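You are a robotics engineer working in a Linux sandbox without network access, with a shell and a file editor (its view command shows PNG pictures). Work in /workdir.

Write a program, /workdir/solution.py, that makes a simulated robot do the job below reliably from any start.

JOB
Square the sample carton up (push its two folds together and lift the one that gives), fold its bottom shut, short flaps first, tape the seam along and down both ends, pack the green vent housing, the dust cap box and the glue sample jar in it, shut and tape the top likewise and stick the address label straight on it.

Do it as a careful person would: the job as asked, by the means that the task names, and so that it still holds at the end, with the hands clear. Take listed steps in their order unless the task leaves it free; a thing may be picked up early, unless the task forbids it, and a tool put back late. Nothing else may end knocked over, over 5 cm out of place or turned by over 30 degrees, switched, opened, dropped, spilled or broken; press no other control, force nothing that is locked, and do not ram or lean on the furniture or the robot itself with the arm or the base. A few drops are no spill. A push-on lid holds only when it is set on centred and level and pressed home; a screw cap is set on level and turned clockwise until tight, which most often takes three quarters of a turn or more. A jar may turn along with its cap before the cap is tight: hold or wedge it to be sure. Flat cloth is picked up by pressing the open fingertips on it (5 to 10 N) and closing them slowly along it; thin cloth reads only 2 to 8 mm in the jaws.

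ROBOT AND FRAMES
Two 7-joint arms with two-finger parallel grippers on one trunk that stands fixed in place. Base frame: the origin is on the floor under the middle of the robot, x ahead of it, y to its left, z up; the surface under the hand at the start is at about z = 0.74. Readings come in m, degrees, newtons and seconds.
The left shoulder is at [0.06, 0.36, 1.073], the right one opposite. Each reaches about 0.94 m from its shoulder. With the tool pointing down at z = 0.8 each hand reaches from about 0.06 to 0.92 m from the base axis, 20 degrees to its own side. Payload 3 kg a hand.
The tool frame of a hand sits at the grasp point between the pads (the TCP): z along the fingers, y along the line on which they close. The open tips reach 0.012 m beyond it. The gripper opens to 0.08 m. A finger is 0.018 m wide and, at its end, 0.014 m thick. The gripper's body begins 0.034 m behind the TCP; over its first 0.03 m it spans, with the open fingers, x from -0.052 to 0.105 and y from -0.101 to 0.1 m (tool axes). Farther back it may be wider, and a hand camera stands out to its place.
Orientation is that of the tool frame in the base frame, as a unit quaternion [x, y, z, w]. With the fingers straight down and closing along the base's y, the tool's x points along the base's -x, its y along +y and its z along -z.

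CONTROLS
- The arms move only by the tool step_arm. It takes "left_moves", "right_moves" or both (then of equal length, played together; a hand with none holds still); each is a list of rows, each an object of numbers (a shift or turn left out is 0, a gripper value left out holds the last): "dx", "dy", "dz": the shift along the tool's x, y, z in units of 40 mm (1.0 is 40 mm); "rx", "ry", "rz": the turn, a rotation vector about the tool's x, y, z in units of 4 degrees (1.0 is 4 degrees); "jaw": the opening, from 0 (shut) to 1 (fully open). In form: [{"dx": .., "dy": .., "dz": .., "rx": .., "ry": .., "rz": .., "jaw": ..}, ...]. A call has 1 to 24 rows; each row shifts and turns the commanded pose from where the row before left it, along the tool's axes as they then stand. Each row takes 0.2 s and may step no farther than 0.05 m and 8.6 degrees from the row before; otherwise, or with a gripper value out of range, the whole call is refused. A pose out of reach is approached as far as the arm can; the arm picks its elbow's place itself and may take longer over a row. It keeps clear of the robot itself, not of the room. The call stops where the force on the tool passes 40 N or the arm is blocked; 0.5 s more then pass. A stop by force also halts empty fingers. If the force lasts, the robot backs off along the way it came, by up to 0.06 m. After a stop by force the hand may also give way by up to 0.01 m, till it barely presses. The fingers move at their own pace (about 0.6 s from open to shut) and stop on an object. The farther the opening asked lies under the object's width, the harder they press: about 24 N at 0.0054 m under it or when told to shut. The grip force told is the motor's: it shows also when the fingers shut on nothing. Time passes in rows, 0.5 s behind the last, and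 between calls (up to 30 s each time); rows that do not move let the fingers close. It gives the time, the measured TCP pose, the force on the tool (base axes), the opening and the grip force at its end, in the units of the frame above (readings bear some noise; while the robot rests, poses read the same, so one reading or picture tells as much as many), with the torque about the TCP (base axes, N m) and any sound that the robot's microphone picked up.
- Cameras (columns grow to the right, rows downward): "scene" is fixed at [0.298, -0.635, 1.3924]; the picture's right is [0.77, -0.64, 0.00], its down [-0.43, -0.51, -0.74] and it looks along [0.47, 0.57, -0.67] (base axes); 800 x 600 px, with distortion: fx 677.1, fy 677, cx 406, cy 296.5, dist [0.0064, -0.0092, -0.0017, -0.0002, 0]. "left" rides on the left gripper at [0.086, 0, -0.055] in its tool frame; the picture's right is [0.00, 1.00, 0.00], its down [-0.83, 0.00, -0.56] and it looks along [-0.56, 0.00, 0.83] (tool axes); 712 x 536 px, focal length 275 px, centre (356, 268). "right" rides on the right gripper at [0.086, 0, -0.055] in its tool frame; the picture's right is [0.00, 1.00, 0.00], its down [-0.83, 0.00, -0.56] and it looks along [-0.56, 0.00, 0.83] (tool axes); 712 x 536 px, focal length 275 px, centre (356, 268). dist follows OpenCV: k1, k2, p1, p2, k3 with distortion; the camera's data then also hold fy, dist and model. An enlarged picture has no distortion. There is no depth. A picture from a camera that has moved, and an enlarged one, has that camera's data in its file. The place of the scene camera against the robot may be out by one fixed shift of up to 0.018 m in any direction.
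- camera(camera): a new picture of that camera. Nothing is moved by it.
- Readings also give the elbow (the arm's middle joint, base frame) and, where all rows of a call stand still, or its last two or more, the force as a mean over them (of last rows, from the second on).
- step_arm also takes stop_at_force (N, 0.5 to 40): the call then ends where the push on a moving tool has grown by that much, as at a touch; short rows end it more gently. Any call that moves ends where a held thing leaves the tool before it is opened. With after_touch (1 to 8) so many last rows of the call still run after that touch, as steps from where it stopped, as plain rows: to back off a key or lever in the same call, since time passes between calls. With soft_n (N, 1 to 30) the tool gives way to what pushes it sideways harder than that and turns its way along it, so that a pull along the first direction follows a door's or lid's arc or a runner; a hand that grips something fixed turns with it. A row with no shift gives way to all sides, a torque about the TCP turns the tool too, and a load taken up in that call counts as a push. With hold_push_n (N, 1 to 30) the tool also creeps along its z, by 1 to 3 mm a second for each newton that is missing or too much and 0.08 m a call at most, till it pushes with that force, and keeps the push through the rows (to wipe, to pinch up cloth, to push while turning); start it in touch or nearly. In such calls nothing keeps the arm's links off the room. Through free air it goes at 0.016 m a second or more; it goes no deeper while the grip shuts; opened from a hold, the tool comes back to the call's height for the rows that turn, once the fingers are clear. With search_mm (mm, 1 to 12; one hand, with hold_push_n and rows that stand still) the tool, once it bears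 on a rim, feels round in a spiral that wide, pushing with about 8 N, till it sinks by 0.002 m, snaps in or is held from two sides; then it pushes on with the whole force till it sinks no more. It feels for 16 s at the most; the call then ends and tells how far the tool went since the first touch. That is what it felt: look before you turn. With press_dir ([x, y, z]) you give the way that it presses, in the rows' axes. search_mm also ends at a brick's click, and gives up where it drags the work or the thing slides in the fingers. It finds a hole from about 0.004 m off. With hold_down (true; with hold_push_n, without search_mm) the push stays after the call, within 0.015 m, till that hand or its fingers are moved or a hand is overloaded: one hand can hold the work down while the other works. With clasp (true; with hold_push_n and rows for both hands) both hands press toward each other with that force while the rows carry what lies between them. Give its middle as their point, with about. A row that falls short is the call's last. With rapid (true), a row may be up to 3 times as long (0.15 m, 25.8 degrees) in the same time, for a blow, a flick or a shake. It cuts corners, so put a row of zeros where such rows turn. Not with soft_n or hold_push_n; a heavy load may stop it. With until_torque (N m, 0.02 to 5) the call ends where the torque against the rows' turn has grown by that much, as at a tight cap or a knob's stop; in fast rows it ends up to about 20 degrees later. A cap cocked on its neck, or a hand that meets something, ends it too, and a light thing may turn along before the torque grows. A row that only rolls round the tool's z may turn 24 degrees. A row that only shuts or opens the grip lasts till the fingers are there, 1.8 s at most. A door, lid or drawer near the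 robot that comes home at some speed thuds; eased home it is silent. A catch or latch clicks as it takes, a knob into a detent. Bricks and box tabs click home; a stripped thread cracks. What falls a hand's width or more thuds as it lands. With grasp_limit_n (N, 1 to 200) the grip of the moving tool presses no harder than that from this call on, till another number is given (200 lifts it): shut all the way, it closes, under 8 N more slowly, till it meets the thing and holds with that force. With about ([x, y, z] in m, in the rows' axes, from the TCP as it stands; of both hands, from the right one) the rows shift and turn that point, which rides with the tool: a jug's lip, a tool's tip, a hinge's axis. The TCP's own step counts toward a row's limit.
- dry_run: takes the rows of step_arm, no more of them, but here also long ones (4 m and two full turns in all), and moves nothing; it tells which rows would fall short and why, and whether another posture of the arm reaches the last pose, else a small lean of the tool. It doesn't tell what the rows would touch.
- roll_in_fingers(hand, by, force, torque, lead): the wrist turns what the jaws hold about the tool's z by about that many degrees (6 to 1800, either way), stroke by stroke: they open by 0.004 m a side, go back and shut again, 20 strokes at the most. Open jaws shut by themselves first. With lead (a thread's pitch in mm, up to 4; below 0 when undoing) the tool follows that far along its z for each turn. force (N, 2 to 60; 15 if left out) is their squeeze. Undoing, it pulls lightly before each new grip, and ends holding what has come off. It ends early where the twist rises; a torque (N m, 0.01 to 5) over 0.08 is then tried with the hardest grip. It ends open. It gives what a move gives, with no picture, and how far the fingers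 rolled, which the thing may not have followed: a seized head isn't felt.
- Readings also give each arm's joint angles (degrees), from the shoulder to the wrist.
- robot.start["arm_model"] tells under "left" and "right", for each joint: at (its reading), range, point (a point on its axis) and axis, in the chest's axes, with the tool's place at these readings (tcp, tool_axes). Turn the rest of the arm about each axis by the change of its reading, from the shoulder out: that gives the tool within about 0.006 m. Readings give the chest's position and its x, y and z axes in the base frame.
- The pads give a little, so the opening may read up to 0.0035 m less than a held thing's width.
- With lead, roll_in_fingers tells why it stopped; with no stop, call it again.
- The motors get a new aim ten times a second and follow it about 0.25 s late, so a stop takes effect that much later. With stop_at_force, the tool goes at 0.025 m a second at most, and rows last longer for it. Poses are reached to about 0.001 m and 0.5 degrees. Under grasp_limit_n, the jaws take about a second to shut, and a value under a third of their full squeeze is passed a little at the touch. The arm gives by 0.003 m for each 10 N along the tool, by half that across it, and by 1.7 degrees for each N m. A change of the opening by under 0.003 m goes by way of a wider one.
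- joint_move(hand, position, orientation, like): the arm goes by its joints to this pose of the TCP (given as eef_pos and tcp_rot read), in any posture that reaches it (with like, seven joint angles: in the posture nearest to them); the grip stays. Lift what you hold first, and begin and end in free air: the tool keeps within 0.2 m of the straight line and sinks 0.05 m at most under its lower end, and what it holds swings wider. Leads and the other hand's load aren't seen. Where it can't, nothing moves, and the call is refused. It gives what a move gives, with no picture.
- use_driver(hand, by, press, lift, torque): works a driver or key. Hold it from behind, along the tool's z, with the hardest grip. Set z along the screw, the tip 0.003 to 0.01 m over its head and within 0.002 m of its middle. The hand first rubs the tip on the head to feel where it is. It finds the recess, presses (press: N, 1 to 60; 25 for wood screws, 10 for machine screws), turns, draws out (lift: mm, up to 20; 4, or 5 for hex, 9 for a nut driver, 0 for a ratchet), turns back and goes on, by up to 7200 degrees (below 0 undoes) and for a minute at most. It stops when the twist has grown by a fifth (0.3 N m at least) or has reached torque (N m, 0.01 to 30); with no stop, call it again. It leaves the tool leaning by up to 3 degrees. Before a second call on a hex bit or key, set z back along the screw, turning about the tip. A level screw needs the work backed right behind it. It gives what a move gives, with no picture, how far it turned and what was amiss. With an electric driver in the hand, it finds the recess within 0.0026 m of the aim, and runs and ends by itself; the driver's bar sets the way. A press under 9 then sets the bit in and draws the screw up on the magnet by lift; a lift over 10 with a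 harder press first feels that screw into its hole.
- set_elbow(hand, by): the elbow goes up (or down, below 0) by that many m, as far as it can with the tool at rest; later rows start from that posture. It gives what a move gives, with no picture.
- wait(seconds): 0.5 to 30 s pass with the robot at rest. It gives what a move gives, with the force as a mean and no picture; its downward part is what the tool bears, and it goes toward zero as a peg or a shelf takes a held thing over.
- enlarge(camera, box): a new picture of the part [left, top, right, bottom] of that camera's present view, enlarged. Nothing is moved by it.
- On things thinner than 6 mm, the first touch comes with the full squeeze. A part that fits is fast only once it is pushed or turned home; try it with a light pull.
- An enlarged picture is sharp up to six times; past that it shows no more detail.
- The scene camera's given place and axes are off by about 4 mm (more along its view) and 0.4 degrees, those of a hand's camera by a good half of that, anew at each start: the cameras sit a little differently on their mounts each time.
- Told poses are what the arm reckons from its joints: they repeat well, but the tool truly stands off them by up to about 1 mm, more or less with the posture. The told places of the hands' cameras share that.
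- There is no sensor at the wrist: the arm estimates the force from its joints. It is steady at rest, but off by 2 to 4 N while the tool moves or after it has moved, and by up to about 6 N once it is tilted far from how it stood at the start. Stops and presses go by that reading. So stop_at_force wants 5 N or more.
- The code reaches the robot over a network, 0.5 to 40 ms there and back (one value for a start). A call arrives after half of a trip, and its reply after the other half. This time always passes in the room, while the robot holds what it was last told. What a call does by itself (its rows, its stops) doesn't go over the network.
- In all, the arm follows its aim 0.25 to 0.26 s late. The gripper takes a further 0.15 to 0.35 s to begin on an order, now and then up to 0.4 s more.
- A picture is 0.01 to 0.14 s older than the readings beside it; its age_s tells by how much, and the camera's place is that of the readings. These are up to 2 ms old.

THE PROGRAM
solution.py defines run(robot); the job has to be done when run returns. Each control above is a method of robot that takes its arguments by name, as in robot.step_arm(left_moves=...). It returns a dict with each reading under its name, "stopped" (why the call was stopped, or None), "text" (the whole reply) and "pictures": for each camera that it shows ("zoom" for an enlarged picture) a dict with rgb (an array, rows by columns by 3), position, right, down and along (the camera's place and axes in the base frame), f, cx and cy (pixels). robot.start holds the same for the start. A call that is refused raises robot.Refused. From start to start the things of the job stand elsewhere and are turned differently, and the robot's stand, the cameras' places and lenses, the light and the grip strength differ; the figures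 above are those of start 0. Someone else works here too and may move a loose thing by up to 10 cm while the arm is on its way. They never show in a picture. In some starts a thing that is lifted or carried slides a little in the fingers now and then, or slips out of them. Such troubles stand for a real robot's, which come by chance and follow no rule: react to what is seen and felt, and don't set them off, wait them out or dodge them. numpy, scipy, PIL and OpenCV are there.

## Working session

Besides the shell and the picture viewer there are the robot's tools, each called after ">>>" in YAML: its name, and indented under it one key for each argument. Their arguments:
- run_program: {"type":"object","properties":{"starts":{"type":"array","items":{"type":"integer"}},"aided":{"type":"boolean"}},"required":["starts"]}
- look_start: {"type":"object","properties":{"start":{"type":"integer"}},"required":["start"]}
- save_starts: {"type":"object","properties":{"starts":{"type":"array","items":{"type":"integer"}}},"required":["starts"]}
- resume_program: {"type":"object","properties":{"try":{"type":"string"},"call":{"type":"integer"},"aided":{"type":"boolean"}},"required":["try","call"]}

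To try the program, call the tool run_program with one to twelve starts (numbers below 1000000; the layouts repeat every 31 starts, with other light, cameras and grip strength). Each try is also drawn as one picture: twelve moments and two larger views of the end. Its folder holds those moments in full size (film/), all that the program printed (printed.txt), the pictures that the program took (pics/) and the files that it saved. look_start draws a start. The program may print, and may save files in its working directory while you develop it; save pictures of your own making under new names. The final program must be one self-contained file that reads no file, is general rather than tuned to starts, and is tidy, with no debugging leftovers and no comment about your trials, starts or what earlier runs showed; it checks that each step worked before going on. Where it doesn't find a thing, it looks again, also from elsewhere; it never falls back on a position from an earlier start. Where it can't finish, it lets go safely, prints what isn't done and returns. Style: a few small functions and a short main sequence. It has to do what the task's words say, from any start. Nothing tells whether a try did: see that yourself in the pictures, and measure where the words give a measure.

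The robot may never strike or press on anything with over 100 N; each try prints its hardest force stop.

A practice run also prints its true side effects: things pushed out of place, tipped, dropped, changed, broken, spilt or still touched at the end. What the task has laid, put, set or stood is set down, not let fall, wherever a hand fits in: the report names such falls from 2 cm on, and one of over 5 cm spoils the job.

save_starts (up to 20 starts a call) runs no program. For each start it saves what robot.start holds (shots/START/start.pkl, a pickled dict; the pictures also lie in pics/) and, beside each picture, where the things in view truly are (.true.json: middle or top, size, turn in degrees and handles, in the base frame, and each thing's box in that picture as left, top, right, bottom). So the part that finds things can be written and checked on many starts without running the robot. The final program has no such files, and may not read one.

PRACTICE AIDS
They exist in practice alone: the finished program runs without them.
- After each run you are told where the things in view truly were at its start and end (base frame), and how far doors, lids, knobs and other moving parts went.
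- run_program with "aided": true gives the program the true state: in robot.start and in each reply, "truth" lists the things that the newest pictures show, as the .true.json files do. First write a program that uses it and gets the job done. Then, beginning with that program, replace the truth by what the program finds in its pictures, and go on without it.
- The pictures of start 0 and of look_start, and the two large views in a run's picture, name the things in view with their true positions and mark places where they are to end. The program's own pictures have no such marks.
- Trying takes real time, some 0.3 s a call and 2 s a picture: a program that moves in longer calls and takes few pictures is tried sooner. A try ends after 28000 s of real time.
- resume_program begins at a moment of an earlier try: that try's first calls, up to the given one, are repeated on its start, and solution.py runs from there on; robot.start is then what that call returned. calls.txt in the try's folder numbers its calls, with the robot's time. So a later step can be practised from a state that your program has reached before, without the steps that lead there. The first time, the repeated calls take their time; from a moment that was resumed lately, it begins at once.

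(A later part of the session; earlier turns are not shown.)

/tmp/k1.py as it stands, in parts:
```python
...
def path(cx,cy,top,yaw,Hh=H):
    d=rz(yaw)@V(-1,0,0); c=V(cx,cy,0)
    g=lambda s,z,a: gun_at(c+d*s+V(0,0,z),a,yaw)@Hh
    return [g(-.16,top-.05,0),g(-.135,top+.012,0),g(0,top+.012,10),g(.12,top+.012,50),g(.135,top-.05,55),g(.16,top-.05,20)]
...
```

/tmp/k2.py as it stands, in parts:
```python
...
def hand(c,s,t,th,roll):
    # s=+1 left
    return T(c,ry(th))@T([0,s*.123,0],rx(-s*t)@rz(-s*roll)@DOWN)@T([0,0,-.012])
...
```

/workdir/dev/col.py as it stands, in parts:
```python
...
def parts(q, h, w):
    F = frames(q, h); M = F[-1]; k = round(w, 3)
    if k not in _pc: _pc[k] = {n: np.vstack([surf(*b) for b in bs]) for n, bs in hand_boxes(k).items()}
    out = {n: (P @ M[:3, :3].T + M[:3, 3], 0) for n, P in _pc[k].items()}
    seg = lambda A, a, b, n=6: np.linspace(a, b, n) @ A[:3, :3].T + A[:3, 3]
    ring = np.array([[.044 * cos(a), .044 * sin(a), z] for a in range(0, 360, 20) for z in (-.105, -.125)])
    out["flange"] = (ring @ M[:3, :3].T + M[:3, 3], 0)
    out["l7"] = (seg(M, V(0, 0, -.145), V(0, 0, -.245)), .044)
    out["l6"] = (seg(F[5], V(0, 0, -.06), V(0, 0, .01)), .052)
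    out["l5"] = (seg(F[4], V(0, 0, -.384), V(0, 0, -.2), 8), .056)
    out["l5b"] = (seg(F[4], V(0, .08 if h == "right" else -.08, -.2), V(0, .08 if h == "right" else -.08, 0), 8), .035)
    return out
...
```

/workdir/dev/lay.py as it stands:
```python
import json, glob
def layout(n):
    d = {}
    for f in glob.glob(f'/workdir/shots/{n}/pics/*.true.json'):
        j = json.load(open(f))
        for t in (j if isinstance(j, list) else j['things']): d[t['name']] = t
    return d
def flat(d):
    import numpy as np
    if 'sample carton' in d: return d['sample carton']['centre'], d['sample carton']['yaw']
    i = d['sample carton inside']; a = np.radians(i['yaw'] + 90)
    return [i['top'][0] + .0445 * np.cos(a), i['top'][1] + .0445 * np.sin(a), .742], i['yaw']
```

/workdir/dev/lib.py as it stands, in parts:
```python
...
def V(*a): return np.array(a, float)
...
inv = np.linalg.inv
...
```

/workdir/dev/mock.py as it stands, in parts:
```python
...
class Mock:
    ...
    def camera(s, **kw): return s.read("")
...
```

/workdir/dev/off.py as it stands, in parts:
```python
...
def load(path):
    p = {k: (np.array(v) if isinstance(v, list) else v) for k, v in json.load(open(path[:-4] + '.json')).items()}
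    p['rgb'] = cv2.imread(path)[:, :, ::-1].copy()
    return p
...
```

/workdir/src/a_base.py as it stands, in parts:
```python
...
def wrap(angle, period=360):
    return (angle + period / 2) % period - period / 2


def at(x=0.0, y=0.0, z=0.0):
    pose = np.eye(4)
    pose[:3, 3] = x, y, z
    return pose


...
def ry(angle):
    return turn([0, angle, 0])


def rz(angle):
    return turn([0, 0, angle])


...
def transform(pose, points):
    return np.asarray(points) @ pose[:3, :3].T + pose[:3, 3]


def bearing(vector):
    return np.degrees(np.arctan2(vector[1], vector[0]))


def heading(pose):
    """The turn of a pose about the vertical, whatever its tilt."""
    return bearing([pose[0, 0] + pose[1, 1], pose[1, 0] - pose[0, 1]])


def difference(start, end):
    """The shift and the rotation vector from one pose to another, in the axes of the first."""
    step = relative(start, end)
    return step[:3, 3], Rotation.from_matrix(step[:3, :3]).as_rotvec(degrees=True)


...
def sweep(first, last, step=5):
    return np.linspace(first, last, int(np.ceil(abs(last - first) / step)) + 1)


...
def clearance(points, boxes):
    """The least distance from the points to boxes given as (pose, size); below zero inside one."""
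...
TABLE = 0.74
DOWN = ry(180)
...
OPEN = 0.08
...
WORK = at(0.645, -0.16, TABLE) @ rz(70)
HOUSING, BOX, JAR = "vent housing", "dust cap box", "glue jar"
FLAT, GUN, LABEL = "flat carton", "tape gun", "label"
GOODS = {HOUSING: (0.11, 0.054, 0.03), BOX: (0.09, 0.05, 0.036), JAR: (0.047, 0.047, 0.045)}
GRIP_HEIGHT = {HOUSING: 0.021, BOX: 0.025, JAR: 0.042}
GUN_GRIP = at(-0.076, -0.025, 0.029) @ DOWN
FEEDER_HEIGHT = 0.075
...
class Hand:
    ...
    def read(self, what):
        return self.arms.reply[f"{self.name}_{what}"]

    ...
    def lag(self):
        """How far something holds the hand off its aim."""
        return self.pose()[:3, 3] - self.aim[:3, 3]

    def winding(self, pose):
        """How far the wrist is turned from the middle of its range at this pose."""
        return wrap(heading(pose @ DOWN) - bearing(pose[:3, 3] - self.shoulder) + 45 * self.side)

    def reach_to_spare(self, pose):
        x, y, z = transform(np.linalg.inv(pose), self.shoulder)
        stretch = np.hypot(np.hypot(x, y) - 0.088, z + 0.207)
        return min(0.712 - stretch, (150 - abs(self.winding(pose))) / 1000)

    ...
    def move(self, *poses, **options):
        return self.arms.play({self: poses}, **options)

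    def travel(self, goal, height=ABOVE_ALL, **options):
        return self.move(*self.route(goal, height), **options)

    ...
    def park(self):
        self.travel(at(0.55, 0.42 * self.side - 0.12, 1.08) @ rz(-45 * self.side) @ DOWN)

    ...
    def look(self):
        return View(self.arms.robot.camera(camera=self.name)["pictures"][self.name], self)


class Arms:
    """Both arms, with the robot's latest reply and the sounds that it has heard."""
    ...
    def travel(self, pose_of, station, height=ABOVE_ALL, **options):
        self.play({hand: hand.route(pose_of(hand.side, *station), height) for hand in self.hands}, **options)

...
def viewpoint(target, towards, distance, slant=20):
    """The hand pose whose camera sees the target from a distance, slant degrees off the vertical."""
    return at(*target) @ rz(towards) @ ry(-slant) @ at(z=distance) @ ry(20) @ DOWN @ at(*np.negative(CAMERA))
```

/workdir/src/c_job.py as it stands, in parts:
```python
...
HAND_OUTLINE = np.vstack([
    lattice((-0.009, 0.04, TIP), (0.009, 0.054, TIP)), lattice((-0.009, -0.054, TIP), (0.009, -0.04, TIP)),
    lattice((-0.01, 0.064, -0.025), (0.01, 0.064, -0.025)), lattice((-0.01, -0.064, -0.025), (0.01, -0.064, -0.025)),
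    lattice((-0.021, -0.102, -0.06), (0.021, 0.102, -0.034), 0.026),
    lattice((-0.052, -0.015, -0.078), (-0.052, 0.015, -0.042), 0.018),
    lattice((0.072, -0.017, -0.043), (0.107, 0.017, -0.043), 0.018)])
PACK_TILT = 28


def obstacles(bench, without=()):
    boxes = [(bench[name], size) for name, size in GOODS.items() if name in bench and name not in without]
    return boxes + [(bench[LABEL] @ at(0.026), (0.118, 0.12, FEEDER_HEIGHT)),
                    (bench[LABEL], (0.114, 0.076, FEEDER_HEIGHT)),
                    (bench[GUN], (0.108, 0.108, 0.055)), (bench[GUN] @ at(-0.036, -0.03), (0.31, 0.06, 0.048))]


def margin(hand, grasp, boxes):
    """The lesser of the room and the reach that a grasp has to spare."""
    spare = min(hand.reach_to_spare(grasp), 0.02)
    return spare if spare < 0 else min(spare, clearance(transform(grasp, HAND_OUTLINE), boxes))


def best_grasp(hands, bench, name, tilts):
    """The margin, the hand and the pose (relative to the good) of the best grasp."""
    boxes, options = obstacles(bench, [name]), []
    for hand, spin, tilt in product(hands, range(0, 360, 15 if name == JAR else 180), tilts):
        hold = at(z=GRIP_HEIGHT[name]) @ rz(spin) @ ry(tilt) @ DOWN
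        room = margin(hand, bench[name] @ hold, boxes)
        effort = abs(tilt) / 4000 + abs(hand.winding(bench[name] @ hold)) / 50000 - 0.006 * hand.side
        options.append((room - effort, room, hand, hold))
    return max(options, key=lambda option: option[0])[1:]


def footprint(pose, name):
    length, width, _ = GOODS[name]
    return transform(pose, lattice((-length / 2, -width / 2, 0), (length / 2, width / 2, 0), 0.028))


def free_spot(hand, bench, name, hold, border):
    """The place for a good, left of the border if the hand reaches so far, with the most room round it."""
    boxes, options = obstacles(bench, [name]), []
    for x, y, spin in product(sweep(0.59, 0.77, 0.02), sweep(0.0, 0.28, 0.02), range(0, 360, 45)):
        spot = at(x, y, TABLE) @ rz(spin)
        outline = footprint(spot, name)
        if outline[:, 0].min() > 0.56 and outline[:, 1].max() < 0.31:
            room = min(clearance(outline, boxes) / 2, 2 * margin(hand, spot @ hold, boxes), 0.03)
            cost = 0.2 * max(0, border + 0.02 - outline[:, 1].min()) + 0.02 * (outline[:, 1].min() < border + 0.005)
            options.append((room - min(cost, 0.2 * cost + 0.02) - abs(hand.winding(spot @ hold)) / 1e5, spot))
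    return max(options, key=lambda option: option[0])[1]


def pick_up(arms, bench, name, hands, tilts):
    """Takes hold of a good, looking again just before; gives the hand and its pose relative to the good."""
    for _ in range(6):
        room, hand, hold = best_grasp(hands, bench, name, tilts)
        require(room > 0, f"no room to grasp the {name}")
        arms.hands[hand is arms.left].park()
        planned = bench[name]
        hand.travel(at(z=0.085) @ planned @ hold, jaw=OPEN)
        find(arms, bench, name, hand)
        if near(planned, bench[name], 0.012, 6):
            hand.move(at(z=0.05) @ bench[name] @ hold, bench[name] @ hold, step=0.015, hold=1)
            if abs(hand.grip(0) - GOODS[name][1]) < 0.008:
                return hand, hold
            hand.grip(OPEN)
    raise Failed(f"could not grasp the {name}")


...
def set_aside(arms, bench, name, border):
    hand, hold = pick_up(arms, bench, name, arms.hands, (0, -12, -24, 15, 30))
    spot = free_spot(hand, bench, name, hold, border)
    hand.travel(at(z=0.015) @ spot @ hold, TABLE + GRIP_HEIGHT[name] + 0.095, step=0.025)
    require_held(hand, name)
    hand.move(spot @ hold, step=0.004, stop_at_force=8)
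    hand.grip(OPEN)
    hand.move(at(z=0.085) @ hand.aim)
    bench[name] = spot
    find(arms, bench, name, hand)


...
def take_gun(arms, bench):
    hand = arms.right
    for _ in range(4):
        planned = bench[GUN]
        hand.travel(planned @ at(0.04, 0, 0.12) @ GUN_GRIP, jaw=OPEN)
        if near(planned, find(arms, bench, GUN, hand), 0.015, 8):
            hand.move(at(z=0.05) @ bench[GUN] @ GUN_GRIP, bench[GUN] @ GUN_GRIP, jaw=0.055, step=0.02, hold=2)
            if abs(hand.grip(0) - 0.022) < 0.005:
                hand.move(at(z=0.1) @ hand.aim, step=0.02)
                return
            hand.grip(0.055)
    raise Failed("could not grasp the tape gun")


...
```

```bash
cd /workdir && df -h . | tail -1 && cat > dev/log.py <<'EOF'

# ---- development log
import pickle, sys, traceback
np.set_printoptions(precision=4, suppress=True, linewidth=200)
LOG, LOOKS, TRUTH, FRESH, COUNT = [], [], {}, {}, [0]
NAMES = {HOUSING: "green vent housing", BOX: "dust cap box", JAR: "glue sample jar", GUN: "red tape gun", LABEL: "address label", FLAT: "sample carton"}
def log(*a): LOG.append(" ".join(str(x) for x in a))
def where():
    f = sys._getframe(1); out = []
    while f:
        n = f.f_code.co_name
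        if n == "_run" or n == "run": break
        if n not in ("play", "move", "both", "call", "<lambda>", "attempt", "look", "_play", "_look", "<genexpr>"): out.append(n)
        f = f.f_back
    return "<".join(out[:2])
def ints(v): return ",".join(str(int(round(x))) for x in v)
class Spy:
    def __init__(s, robot): s._r = robot; s.start = robot.start; s.Refused = robot.Refused; s.take(robot.start)
    def take(s, r):
        FRESH.clear(); FRESH.update({t["name"].replace("sample carton ", ""): t for t in r.get("truth", [])}); TRUTH.update(FRESH)
    def __getattr__(s, name):
        def call(**kw):
            r = getattr(s._r, name)(**kw); COUNT[0] += 1; s.take(r)
            extra = [l[:170] for l in r["text"].split("\n") if l and not (l.startswith(("left_", "right_", "chest", "clock", "stops so far")) or "joints allow" in l)]
            if name in ("camera", "enlarge"):
                for cam, p in r["pictures"].items():
                    if p: LOOKS.append(dict(tag=where(), call=COUNT[0], cam=cam, position=p["position"], truth=dict(FRESH)))
            elif extra: log("   !", COUNT[0], where(), *extra)
            return r
        return call
def state():
    g = lambda n: f"{FRESH[n]['now']:.0f}" if n in FRESH else "?"
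    c = FRESH.get("sample carton")
    return (f"c[{ints(np.array(c['centre']) * 1000)} {c['yaw']:.0f} {c['tilt']}]" if c else "") + " w" + (g("left wall") if "left wall" in FRESH else g("right wall")) + "".join(" " + e[0] + ",".join(g(f"{w} {e} flap") for w in ("left", "right", "front", "back")) for e in ("bottom", "top"))
_play0 = Arms.play
def _play(self, paths, *a, **kw):
    try: return _play0(self, paths, *a, **kw)
    finally:
        log(f"#{COUNT[0]} {self.reply['clock']:.0f}s {where()}", *(f"{h.name[0].upper()}[{ints(h.pose()[:3, 3] * 1000)}] e{ints(h.lag() * 1000)} F{ints(h.read('force'))} o{h.read('opening') * 1000:.1f} q({ints(h.read('joint angles'))})" for h in paths), "|", state())
Arms.play = _play
def true_pose(name, src=TRUTH):
    t = src[NAMES[name]]; pose = at(*t["centre"][:2], TABLE) @ rz(t["yaw"] + (90 if name in (FLAT, LABEL) else 0))
    return pose @ at(.036, .008) if name == GUN else pose
FIRST, LAST, BENCH = 0, 99, {}
def choose(steps, arms, bench):
    bench.update({k: at(v[0], v[1], TABLE) @ rz(v[2]) for k, v in BENCH.items()})
    return steps[FIRST:LAST + 1]
def begin(name, arms, bench):
    log(f"== {name} (call {COUNT[0]})", {k: (round(float(v[0, 3]), 4), round(float(v[1, 3]), 4), round(float(heading(v)), 1)) for k, v in bench.items()})
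def failed(arms): log("FAILED", traceback.format_exc()[-700:])
_run = run
def run(robot):
    try: _run(Spy(robot))
    except Exception: log("CRASH", traceback.format_exc()[-1200:]); print("CRASH")
    open("log.txt", "w").write("\n".join(LOG) + "\n"); pickle.dump(LOOKS, open("looks.pkl", "wb"))
EOF
cat > dev/aid.py <<'EOF'

# ---- truth stand-ins for the vision
class View:
    def __init__(s, p, hand): pass
def find(arms, bench, name, hand):
    hand.look()
    if NAMES[name] not in FRESH: log("   ! not seen", name); arms.robot.camera(camera="scene")
    pose = true_pose(name)
    if name in GOODS and name in bench:
        d = heading(pose) - heading(bench[name]); pose = pose @ rz(-d + (0 if name == JAR else wrap(d, 180)))
    bench[name] = pose
    return pose
def survey(arms, bench):
    arms.travel(lambda s: viewpoint((.72, .12 if s > 0 else -.3, TABLE), 0, .4), (), jaw=OPEN)
    arms.left.look(); arms.right.look()
    arms.travel(lambda s: viewpoint((.74, .02 if s > 0 else -.6, TABLE), -60 if s > 0 else -10, .36), ())
    arms.left.look(); arms.right.look()
    for n in NAMES: bench[n] = true_pose(n)
def true_carton(guess):
    c = lambda n: np.array(TRUTH[n]["centre"])
    m = (c("left wall") + c("right wall")) / 2; d = c("left wall") - c("right wall")
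    return at(m[0], m[1], TABLE) @ rz(heading(guess) + wrap(bearing(d) - 90 - heading(guess), 180))
def find_carton(arms, guess, rim, shut=False):
    arms.travel(lambda s: viewpoint(transform(guess, (0, 0, rim)), -65 * s, .38, 36), (), jaw=OPEN)
    arms.left.look(); arms.right.look()
    if MOCK: return guess
    B = true_carton(guess); log("   carton off", ints(difference(guess, B)[0] * 1000), round(difference(guess, B)[1][2], 1))
    return B
def check_packed(arms, bench, hand): hand.move(viewpoint(transform(WORK, (0, 0, .03)), 50, .3, 5), jaw=OPEN); hand.look(); log("   in", [(n, ints(transform(np.linalg.inv(WORK), FRESH[NAMES[n]]["centre"]) * 1000), FRESH[NAMES[n]]["tilt"]) for n in GOODS if NAMES[n] in FRESH and n not in bench])
def check_short_flaps(arms, rim): arms.left.look(); arms.right.look(); log("   flaps", state())
def check_tape(arms, rim):
    arms.travel(lambda s: viewpoint(transform(WORK, (0, s * .09, rim)), -20 if s > 0 else 135, .24, 38), (), TABLE + rim + .1, jaw=OPEN)
    arms.left.look(); arms.right.look(); log("   taped", state())
def label_in_hand(hand, label): hand.look(); return MOCK or TRUTH[NAMES[LABEL]]["centre"][2] > .84
def check_label(arms, label):
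    arms.right.travel(viewpoint(label[:3, 3], 70, .2), TABLE + .2, jaw=OPEN); arms.right.look(); t = TRUTH[NAMES[LABEL]]
    log("   label", ints(transform(np.linalg.inv(label), t["centre"]) * 1000), wrap(t["yaw"] + 90 - heading(label)), t["foot_top_z"])
MOCK = False
EOF
cat > dev/mock2.py <<'EOF'
# kinematic + rough collision dry run of the whole program
import sys, types, numpy as np, pickle, os
K = {}; exec(open('/workdir/dev/mock.py').read(), K); exec(open('/workdir/dev/col.py').read(), K); exec(open('/workdir/dev/lay.py').read(), K)
def dry(n, first=0, last=99, lim=.004, pre=""):
    S = {}; exec("".join(open('/workdir/' + f).read() for f in ("src/a_base.py", "src/c_job.py", "dev/log.py", "dev/aid.py")) + pre, S)
    S["MOCK"] = True; at, rz, V = S["at"], S["rz"], K["V"]
    d = K["layout"](n); c, y = K["flat"](d); d["sample carton"] = dict(name="sample carton", centre=c, yaw=y, tilt=0)
    known = pickle.load(open('/workdir/dev/guns.pkl', 'rb')) if os.path.exists('/workdir/dev/guns.pkl') else {}
    if n in known: d.update(known[n])
    d.setdefault("red tape gun", dict(name="red tape gun", centre=[.8, c[1] - .46, .769], yaw=0, tilt=0))
    st = pickle.load(open(f'/workdir/shots/{n}/start.pkl', 'rb'))
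    pose = {h: [K["T"](st[h + "_eef_pos"], K["Rot"].from_quat(st[h + "_tcp_rot"]).as_matrix())] for h in ("left", "right")}
    m = K["Mock"](pose, d.values(), {h: st[h + "_joint angles"] for h in pose})
    out = {}; held = {}; box = {}
    def note(k, v):
        k = (S["STAGE"], k[0], k[1]); out[k] = min(out.get(k, 9e9), v)
    old = S["begin"]
    def begin(name, arms, bench):
        S["STAGE"] = name; S["B_"] = bench
        if not bench:
            for k in S["NAMES"]: bench[k] = S["true_pose"](k)
    S["begin"] = begin
    def caller():
        f = sys._getframe(1); o = []
        while f: o.append(f.f_code.co_name); f = f.f_back
        return o
    def step(left_moves=None, right_moves=None, **kw):
        st = caller(); tag = [x for x in st if x not in ("step", "call", "play", "_play", "move", "both")][:2]; tag = "<".join(tag)
        mv = {h: r for h, r in (("left", left_moves), ("right", right_moves)) if r}; bench = S["B_"]; stage = S["STAGE"]; W = S["WORK"]
        ob = dict(table=(at(.54, 0, .74), V(0, -1, -.04), V(.7, 1, 0)), board=(at(.95, -.3, .74) @ S["ry"](25), V(0, -.3, 0), V(.01, .3, .3)))
        L = S["true_pose"](S["LABEL"]); ob["feeder"] = (L, V(-.033, -.06, 0), V(.085, .06, .075))
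        if "label" not in stage: ob["label"] = (L, V(-.057, -.038, .07), V(0, .038, .076))
        if "tape" not in stage: G = S["true_pose"](S["GUN"]); ob["gun"] = (G, V(-.05, -.05, 0), V(.05, .05, .054)); ob["gunh"] = (G, V(-.19, -.036, 0), V(0, -.014, .046))
        for k, s in S["GOODS"].items():
            if k in bench and k not in held.values() and first <= 1: ob["good " + k[:3]] = (S["true_pose"](k), V(-s[0] / 2, -s[1] / 2, 0), V(s[0] / 2, s[1] / 2, s[2]))
        hh = {"tape the bottom": .184, "tape the top": .105, "stick the label on": .105, "fold the bottom": .17, "fold the top": .095}.get(stage)
        if hh: ob["carton"] = (W, V(-.083, -.123, 0), V(.083, .123, hh))
        if "pack_one" in st:
            for s in (1, -1):
                ob[f"carton end{s}"] = (W, V(-.08, s * .12, 0), V(.08, s * .123, .18)); ob[f"carton side{s}"] = (W, V(s * .08, -.12, 0), V(s * .083, .12, .103))
                ob[f"carton flap{s}"] = (W @ at(s * .08, 0, .103) @ S["ry"](s * 52), V(-.0015, -.12, 0), V(.0015, .12, .08))
        for i in range(len(next(iter(mv.values())))):
            for h, rows in mv.items():
                g = lambda k: rows[i].get(k, 0)
                m.cmd[h] = m.cmd[h] @ at(*V(g("dx"), g("dy"), g("dz")) * .04) @ S["turn"](V(g("rx"), g("ry"), g("rz")) * 4)
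                m.q[h], w, mg = K["track"]([m.cmd[h]], h, m.q[h], False)
                if w > .003: note((tag, h[0] + " REACH"), -w * 1000)
                elif mg < 5: note((tag, h[0] + " joint margin"), mg)
                if "jaw" in rows[i]:
                    m.o[h] = rows[i]["jaw"] * .08
                    if m.o[h] == 0:
                        if "take_gun" in st: m.o[h] = .022
                        if "bring_to_work" in st: m.o[h] = .003
                        if "pick_up" in st:
                            k = min(S["GOODS"], key=lambda k: K["dist"](S["true_pose"](k), m.cmd[h])); held[h] = k; m.o[h] = S["GOODS"][k][1]; box[h] = np.linalg.inv(m.cmd[h]) @ S["true_pose"](k)
                    elif h in held:
                        P = m.cmd[h] @ box[h]; t = d[S["NAMES"][held.pop(h)]]; t["centre"] = P[:3, 3]; t["yaw"] = S["heading"](P)
                        if "set_aside" in st: note(("moved " + h[0] + " " + t["name"][:5], f"{P[0,3]:.2f},{P[1,3]:.2f}"), t["yaw"])
                v, what = K["against"](m.q[h], h, m.o[h], ob, ["table"] + ["carton"] * ("pack_one" not in st) + ["good"] * ("pack_one" in st or "set_aside" in st))
                if v < lim: note((tag, what), v * 1000)
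            if K["dist"](m.cmd["left"], m.cmd["right"]) < .35:
                v, what = K["between"](m.q["left"], m.o["left"], m.q["right"], m.o["right"])
                if v < lim + .004: note((tag, "HANDS " + what), v * 1000)
        m.t += .5 + .2 * (i + 1)
        return m.read("heard rip snap" if "run_tape" in st else "")
    m.step_arm = step
    req = S["require"]
    S["require"] = lambda c, t: req(c, t) if "room" in t else None
    drag = S["drag_into_place"]; fnd = S["find"]; seen = []
    def find(arms, bench, name, hand):
        if name == S["FLAT"]:
            if seen: d["sample carton"].update(centre=bench[name][:3, 3], yaw=-90); note(("place", ""), bench[name][1, 3] * 1000)
            seen.append(1)
        return fnd(arms, bench, name, hand)
    S["find"] = find; S["FIRST"], S["LAST"] = first, last
    os.chdir("/tmp"); S["run"](m)
    print(f"--- {n}: {m.t:.0f}s {S['COUNT'][0]} calls", *[l for l in S["LOG"] if l.startswith(("CRASH", "FAILED"))])
    for k, v in out.items(): print("  ", k[0][:4] + k[0][-4:], k[1], k[2], round(v))
if __name__ == "__main__":
    for n in eval(sys.argv[1]): dry(n, *map(int, sys.argv[2:]))
EOF
export OMP_NUM_THREADS=1 OPENBLAS_NUM_THREADS=1; time python3 dev/mock2.py "[17]"
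```

```text
/dev/vda        252G  1.9G   80G   3% /
Stopped: no room to grasp the vent housing. Not done: pack the goods, fold the top, tape the top, stick the label on.
--- 17: 288s 146 calls FAILED Traceback (most recent call last):
  File "<string>", line 738, in run
  File "<string>", line 730, in <lambda>
  File "<string>", line 374, in pack
  File "<string>", line 719, in attempt
  File "<string>", line 353, in pack_one
  File "<string>", line 303, in pick_up
  File "/workdir/dev/mock2.py", line 68, in <lambda>
    S["require"] = lambda c, t: req(c, t) if "room" in t else None
                                ~~~^^^^^^
  File "<string>", line 130, in require
Failed: no room to grasp the vent housing

   cleaarea moved l green 0.77,0.24 -45
   cleaarea travel<set_aside HANDS bar-l7 -1
   cleaarea travel<set_aside HANDS fing-l7 -33
   cleaarea moved r glue  0.61,0.26 -45
   cleaarea set_aside<attempt HANDS fing-l7 -31
   squan up travel<park HANDS fing-l7 -31
   squan up travel<drag_into_place HANDS fing-l7 -46
   squan up travel<drag_into_place HANDS bar-l7 -61
   squan up travel<drag_into_place HANDS l6-l7 -44
   squan up place  -220
   squan up break_open<square_up l.cam-table -8
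   squan up overbend<square_up l.cam-table -8
   squan up upend<square_up l joint margin 5
   squan up bring_to_work<square_up HANDS l7-l5b -5
   foldttom fold_long_flaps<fold_shut HANDS bar-bar 3
   tapettom travel<take_gun r REACH -17
   tapettom travel<take_gun r joint margin 0
   turnover travel<bring_to_work HANDS bar-bar -3
   turnover travel<bring_to_work HANDS l7-l5b -10
   turnover bring_to_work<turn_over HANDS l7-l5b -8
   packoods travel<flare HANDS l7-l5b -9
   packoods travel<flare HANDS bar-bar -15
   packoods moved l green 0.77,0.24 -45
real	0m12.956s
user	0m12.594s
sys	0m0.087s
```

```bash
cd /workdir && sed -i 's/.08 if h == "right" else -.08/.08/g' dev/col.py && python3 - <<'EOF'
import re
s=open('src/a_base.py').read()
s=s.replace("at(0.55, 0.42 * self.side - 0.12, 1.08)","at(0.55, 0.47 * self.side - 0.09, 1.08)")
open('src/a_base.py','w').write(s)
s=open('src/c_job.py').read()
a=s.index("def free_spot"); b=s.index("def pick_up")
s=s[:a]+'''def free_spot(arms, bench, name, hand, hold, border):
    """A place with room round it, left of the border if the hand reaches so far, from which the good can be packed."""
    boxes, options = obstacles(bench, [name]), []
    for x, y, spin in product(sweep(0.59, 0.75, 0.02), sweep(0.0, 0.28, 0.02), range(0, 360, 45)):
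        spot = at(x, y, TABLE) @ rz(spin)
        outline = footprint(spot, name)
        room = min(clearance(outline, boxes) / 2, outline[:, 0].min() - BENCH_FRONT, BENCH_LEFT - outline[:, 1].max())
        if room > 0:
            packing = max(margin(arms.left, spot @ grasp(name, way, PACK_TILT), boxes) for way in (0, 180))
            room = min(room, margin(hand, spot @ hold, boxes), max(packing, 0.006), 0.016)
            room = min(room, np.interp(outline[:, 1].min() - border, [-0.2, 0.004, 0.02], [0, 0.004, 0.016]))
            effort = np.linalg.norm(spot[:2, 3] - (0.62, 0.24)) / 100 + abs(hand.winding(spot @ hold)) / 1e5
            options.append((room - effort, spot))
    return max(options, key=lambda option: option[0])[1]


'''+s[b:]
s=s.replace("spot = free_spot(hand, bench, name, hold, border)","spot = free_spot(arms, bench, name, hand, hold, border)")
s=s.replace("hold = at(z=GRIP_HEIGHT[name]) @ rz(spin) @ ry(tilt) @ DOWN","hold = grasp(name, spin, tilt)")
s=s.replace('''def margin(hand, grasp, boxes):
    """The lesser of the room and the reach that a grasp has to spare."""
    spare = min(hand.reach_to_spare(grasp), 0.02)
    return spare if spare < 0 else min(spare, clearance(transform(grasp, HAND_OUTLINE), boxes))
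''','''def grasp(name, spin, tilt):
    return at(z=GRIP_HEIGHT[name]) @ rz(spin) @ ry(tilt) @ DOWN


def margin(hand, pose, boxes):
    """The lesser of the room and the reach that the open hand has to spare at a pose."""
    spare = min(hand.reach_to_spare(pose), 0.02)
    return spare if spare < 0 else min(spare, clearance(transform(pose, HAND_OUTLINE), boxes))
''')
s=s.replace("PACK_TILT = 28","PACK_TILT = 28\nBENCH_FRONT, BENCH_LEFT = 0.545, 0.325")
s=s.replace("planned @ at(0.04, 0, 0.12) @ GUN_GRIP","planned @ at(z=0.16) @ GUN_GRIP")
open('src/c_job.py','w').write(s)
EOF
cat > dev/collect.py <<'EOF'

def choose(steps, arms, bench):
    def look_all():
        def safe(hand, pose):
            for _ in range(30):
                if hand.reach_to_spare(pose) > 0: break
                d = hand.shoulder - pose[:3, 3]; pose = at(*d[:2] * .012) @ pose
            hand.travel(pose, TABLE + .15, jaw=OPEN)
        safe(arms.right, bench[GUN] @ at(z=.16) @ GUN_GRIP); find(arms, bench, GUN, arms.right); LOOKS[-1]["tag"] = GUN
        safe(arms.left, viewpoint(transform(bench[LABEL], (0, 0, FEEDER_HEIGHT)), -30, 0.22, 40)); find(arms, bench, LABEL, arms.left); LOOKS[-1]["tag"] = LABEL
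        for name in GOODS:
            room, hand, hold = best_grasp([arms.left], bench, name, (0, -12, -24, 15, 30) if int(bench[name][0, 3] * 1000) % 2 else (28,))
            if room < 0: room, hand, hold = best_grasp([arms.left], bench, name, (0, -12, -24, 15, 30))
            if room > 0: safe(hand, at(z=.085) @ bench[name] @ hold); find(arms, bench, name, hand); LOOKS[-1]["tag"] = name
        arms.left.park()
        safe(arms.right, viewpoint(transform(bench[FLAT], (0, -0.08, 0)), 0, 0.33)); find(arms, bench, FLAT, arms.right); LOOKS[-1]["tag"] = FLAT
    return [steps[0], ("look", look_all)]
EOF
cat > mk <<'EOF'
#!/bin/bash
# mk aid|see [extra dev files] ; env PRE = python appended
cd /workdir; m=$1; shift
if [ $m = aid ]; then cat src/a_base.py src/c_job.py dev/log.py dev/aid.py "$@"; else cat src/a_base.py src/b_see.py src/c_job.py dev/log.py "$@"; fi > solution.py
echo "$PRE" >> solution.py; python3 -m py_compile solution.py
EOF
./mk aid dev/collect.py
```

```text
(no output)
```

>>> run_program:
  starts: [31,32,33,34,35,36,37,38,39,40,41,42]
  aided: true

```text
start 31: the program ran to its end; ended at 24 s after 21 calls; force stops 0; side effects: none; picture: runs/047_start31/film.png
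truly, at the start (base frame, m): sample carton middle [0.687, -0.116, 0.742], turned -81.0 degrees; green vent housing middle [0.735, 0.187, 0.755], turned 8.0 degrees; sample carton inside top [0.643, -0.123, 0.823], turned -81.0 degrees; dust cap box middle [0.666, 0.298, 0.758], turned 162.0 degrees; glue sample jar middle [0.674, 0.067, 0.762], turned 147.0 degrees; address label middle [0.888, 0.16, 0.815], turned -77.0 degrees; sample carton back bottom flap middle [0.621, -0.288, 0.751], turned to 0.0 degrees (shut 90.0, open 0.0); sample carton right bottom flap middle [0.631, -0.327, 0.745], turned to -0.0 degrees (shut 90.0, open 0.0); sample carton back wall middle [0.712, -0.274, 0.751], turned to 178.0 degrees (shut 90.0, open 0.0); sample carton front bottom flap middle [0.596, -0.13, 0.742], turned to 0.0 degrees (shut 90.0, open 0.0); sample carton right wall middle [0.718, -0.314, 0.745], turned to 2.0 degrees (shut 90.0, open 0.0); sample carton left bottom flap middle [0.594, -0.09, 0.748], turned to 0.0 degrees (shut 90.0, open 0.0); sample carton left wall middle [0.68, -0.076, 0.748], turned to 2.0 degrees (shut 90.0, open 0.0); sample carton back top flap middle [0.802, -0.26, 0.751], turned to 0.0 degrees (shut 90.0, open 0.0); sample carton right top flap middle [0.804, -0.3, 0.745], turned to -0.0 degrees (shut 90.0, open 0.0); sample carton front top flap middle [0.777, -0.102, 0.742], turned to 0.0 degrees (shut 90.0, open 0.0)
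truly, at the end (base frame, m): sample carton middle [0.687, -0.116, 0.742], turned -81.0 degrees; green vent housing middle [0.735, 0.187, 0.755], turned 8.0 degrees; sample carton inside top [0.643, -0.123, 0.823], turned -81.0 degrees; dust cap box middle [0.666, 0.298, 0.758], turned 162.0 degrees; glue sample jar middle [0.674, 0.067, 0.762], turned 147.0 degrees; address label middle [0.888, 0.16, 0.815], turned -77.0 degrees; red tape gun middle [0.726, -0.525, 0.769], turned 8.0 degrees; sample carton right bottom flap middle [0.631, -0.327, 0.745], turned to -0.0 degrees (shut 90.0, open 0.0); sample carton back bottom flap middle [0.621, -0.288, 0.751], turned to 0.0 degrees (shut 90.0, open 0.0); sample carton right wall middle [0.718, -0.314, 0.745], turned to 2.0 degrees (shut 90.0, open 0.0)
truly, parts that move: sample carton back bottom flap turns from 90 (shut) to 0 (open) degrees: 0 at the start, 0 to 0 on the way, 0 at the end; sample carton right bottom flap turns from 90 (shut) to 0 (open) degrees: -0 at the start, -0 to -0 on the way, -0 at the end; sample carton back wall turns from 90 (shut) to 0 (open) degrees: 178 at the start, 178 to 178 on the way, 178 at the end; sample carton front bottom flap turns from 90 (shut) to 0 (open) degrees: 0 at the start, 0 to 0 on the way, 0 at the end; sample carton right wall turns from 90 (shut) to 0 (open) degrees: 2 at the start, 2 to 2 on the way, 2 at the end; sample carton left bottom flap turns from 90 (shut) to 0 (open) degrees: 0 at the start, 0 to 0 on the way, 0 at the end; sample carton left wall turns from 90 (shut) to 0 (open) degrees: 2 at the start, 2 to 2 on the way, 2 at the end; sample carton back top flap turns from 90 (shut) to 0 (open) degrees: 0 at the start, 0 to 0 on the way, 0 at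 the end

start 32: the program ran to its end; ended at 27 s after 21 calls; force stops 0; side effects: none; picture: runs/047_start32/film.png
truly, at the start (base frame, m): sample carton middle [0.685, -0.221, 0.742], turned -98.0 degrees; green vent housing middle [0.614, -0.007, 0.755], turned 123.0 degrees; sample carton inside top [0.641, -0.214, 0.823], turned -98.0 degrees; dust cap box middle [0.693, 0.135, 0.758], turned -78.0 degrees; glue sample jar middle [0.745, -0.044, 0.762], turned 81.0 degrees; address label middle [0.889, 0.071, 0.815], turned -102.0 degrees; sample carton front bottom flap middle [0.595, -0.208, 0.742], turned to 0.0 degrees (shut 90.0, open 0.0); sample carton back bottom flap middle [0.573, -0.366, 0.751], turned to 0.0 degrees (shut 90.0, open 0.0); sample carton left bottom flap middle [0.604, -0.169, 0.748], turned to 0.0 degrees (shut 90.0, open 0.0); sample carton right bottom flap middle [0.571, -0.407, 0.745], turned to -0.0 degrees (shut 90.0, open 0.0); label feeder middle [0.914, 0.066, 0.777], turned -102.0 degrees; sample carton back wall middle [0.663, -0.379, 0.751], turned to 178.0 degrees (shut 90.0, open 0.0); sample carton left wall middle [0.691, -0.181, 0.748], turned to 2.0 degrees (shut 90.0, open 0.0); sample carton right wall middle [0.657, -0.419, 0.745], turned to 2.0 degrees (shut 90.0, open 0.0); sample carton left top flap middle [0.777, -0.193, 0.748], turned to 0.0 degrees (shut 90.0, open 0.0)
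truly, at the end (base frame, m): sample carton middle [0.685, -0.221, 0.742], turned -98.0 degrees; green vent housing middle [0.614, -0.007, 0.755], turned 123.0 degrees; sample carton inside top [0.641, -0.214, 0.823], turned -98.0 degrees; dust cap box middle [0.693, 0.135, 0.758], turned -78.0 degrees; glue sample jar middle [0.745, -0.044, 0.762], turned 81.0 degrees; address label middle [0.889, 0.071, 0.815], turned -102.0 degrees; sample carton right bottom flap middle [0.571, -0.407, 0.745], turned to -0.0 degrees (shut 90.0, open 0.0); sample carton right wall middle [0.657, -0.419, 0.745], turned to 2.0 degrees (shut 90.0, open 0.0); sample carton back bottom flap middle [0.573, -0.366, 0.751], turned to 0.0 degrees (shut 90.0, open 0.0); red tape gun middle [0.737, -0.647, 0.769], turned 16.0 degrees; sample carton back wall middle [0.663, -0.379, 0.751], turned to 178.0 degrees (shut 90.0, open 0.0); sample carton right top flap middle [0.744, -0.431, 0.745], turned to -0.0 degrees (shut 90.0, open 0.0); sample carton back top flap middle [0.753, -0.392, 0.751], turned to 0.0 degrees (shut 90.0, open 0.0)
truly, parts that move: sample carton front bottom flap turns from 90 (shut) to 0 (open) degrees: 0 at the start, 0 to 0 on the way, 0 at the end; sample carton back bottom flap turns from 90 (shut) to 0 (open) degrees: 0 at the start, 0 to 0 on the way, 0 at the end; sample carton left bottom flap turns from 90 (shut) to 0 (open) degrees: 0 at the start, 0 to 0 on the way, 0 at the end; sample carton right bottom flap turns from 90 (shut) to 0 (open) degrees: -0 at the start, -0 to -0 on the way, -0 at the end; sample carton back wall turns from 90 (shut) to 0 (open) degrees: 178 at the start, 178 to 178 on the way, 178 at the end; sample carton left wall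 turns from 90 (shut) to 0 (open) degrees: 2 at the start, 2 to 2 on the way, 2 at the end; sample carton right wall turns from 90 (shut) to 0 (open) degrees: 2 at the start, 2 to 2 on the way, 2 at the end; sample carton left top flap turns from 90 (shut) to 0 (open) degrees: 0 at the start, 0 to 0 on the way, 0 at the end

start 33: the program ran to its end; ended at 30 s after 21 calls; force stops 0; side effects: none; picture: runs/047_start33/film.png
truly, at the start (base frame, m): sample carton middle [0.677, -0.232, 0.742], turned -64.0 degrees; green vent housing middle [0.605, 0.016, 0.755], turned 62.0 degrees; sample carton inside top [0.637, -0.251, 0.823], turned -64.0 degrees; dust cap box middle [0.685, 0.141, 0.758], turned 8.0 degrees; glue sample jar middle [0.706, -0.003, 0.762], turned 80.0 degrees; address label middle [0.891, -0.01, 0.815], turned -57.0 degrees; sample carton front bottom flap middle [0.595, -0.272, 0.742], turned to 0.0 degrees (shut 90.0, open 0.0); sample carton left bottom flap middle [0.581, -0.234, 0.748], turned to 0.0 degrees (shut 90.0, open 0.0); sample carton back bottom flap middle [0.666, -0.415, 0.751], turned to 0.0 degrees (shut 90.0, open 0.0); sample carton left wall middle [0.659, -0.196, 0.748], turned to 2.0 degrees (shut 90.0, open 0.0); sample carton back wall middle [0.748, -0.375, 0.751], turned to 178.0 degrees (shut 90.0, open 0.0); sample carton front top flap middle [0.758, -0.191, 0.742], turned to 0.0 degrees (shut 90.0, open 0.0); sample carton left top flap middle [0.737, -0.157, 0.748], turned to 0.0 degrees (shut 90.0, open 0.0); sample carton back top flap middle [0.83, -0.334, 0.751], turned to 0.0 degrees (shut 90.0, open 0.0)
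truly, at the end (base frame, m): sample carton middle [0.677, -0.232, 0.742], turned -64.0 degrees; green vent housing middle [0.605, 0.016, 0.755], turned 62.0 degrees; sample carton inside top [0.637, -0.251, 0.823], turned -64.0 degrees; dust cap box middle [0.685, 0.141, 0.758], turned 8.0 degrees; glue sample jar middle [0.706, -0.003, 0.762], turned 80.0 degrees; address label middle [0.891, -0.01, 0.815], turned -57.0 degrees; sample carton back bottom flap middle [0.666, -0.415, 0.751], turned to 0.0 degrees (shut 90.0, open 0.0); sample carton back wall middle [0.748, -0.375, 0.751], turned to 178.0 degrees (shut 90.0, open 0.0); sample carton front bottom flap middle [0.595, -0.272, 0.742], turned to 0.0 degrees (shut 90.0, open 0.0)
truly, parts that move: sample carton front bottom flap turns from 90 (shut) to 0 (open) degrees: 0 at the start, 0 to 0 on the way, 0 at the end; sample carton left bottom flap turns from 90 (shut) to 0 (open) degrees: 0 at the start, 0 to 0 on the way, 0 at the end; sample carton back bottom flap turns from 90 (shut) to 0 (open) degrees: 0 at the start, 0 to 0 on the way, 0 at the end; sample carton left wall turns from 90 (shut) to 0 (open) degrees: 2 at the start, 2 to 2 on the way, 2 at the end; sample carton back wall turns from 90 (shut) to 0 (open) degrees: 178 at the start, 178 to 178 on the way, 178 at the end; sample carton front top flap turns from 90 (shut) to 0 (open) degrees: 0 at the start, 0 to 0 on the way, 0 at the end; sample carton left top flap turns from 90 (shut) to 0 (open) degrees: 0 at the start, 0 to 0 on the way, 0 at the end; sample carton back top flap turns from 90 (shut) to 0 (open) degrees: 0 at the start, 0 to 0 on the way, 0 at the end

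start 34: the program ran to its end; ended at 28 s after 21 calls; force stops 0; side effects: none; picture: runs/047_start34/film.png
truly, at the start (base frame, m): sample carton middle [0.674, -0.219, 0.742], turned -83.0 degrees; green vent housing middle [0.757, -0.022, 0.755], turned -141.0 degrees; sample carton inside top [0.629, -0.224, 0.823], turned -83.0 degrees; dust cap box middle [0.732, 0.163, 0.758], turned -107.0 degrees; glue sample jar middle [0.613, 0.22, 0.762], turned 107.0 degrees; address label middle [0.915, 0.064, 0.815], turned -96.0 degrees; sample carton left bottom flap middle [0.582, -0.19, 0.748], turned to 0.0 degrees (shut 90.0, open 0.0); sample carton front bottom flap middle [0.583, -0.23, 0.742], turned to 0.0 degrees (shut 90.0, open 0.0); sample carton back bottom flap middle [0.601, -0.389, 0.751], turned to 0.0 degrees (shut 90.0, open 0.0); sample carton left wall middle [0.669, -0.179, 0.748], turned to 2.0 degrees (shut 90.0, open 0.0); sample carton right bottom flap middle [0.61, -0.428, 0.745], turned to -0.0 degrees (shut 90.0, open 0.0); sample carton back wall middle [0.692, -0.378, 0.751], turned to 178.0 degrees (shut 90.0, open 0.0); sample carton right wall middle [0.697, -0.418, 0.745], turned to 2.0 degrees (shut 90.0, open 0.0); sample carton left top flap middle [0.756, -0.169, 0.748], turned to 0.0 degrees (shut 90.0, open 0.0); sample carton front top flap middle [0.764, -0.209, 0.742], turned to 0.0 degrees (shut 90.0, open 0.0); sample carton back top flap middle [0.783, -0.368, 0.751], turned to 0.0 degrees (shut 90.0, open 0.0)
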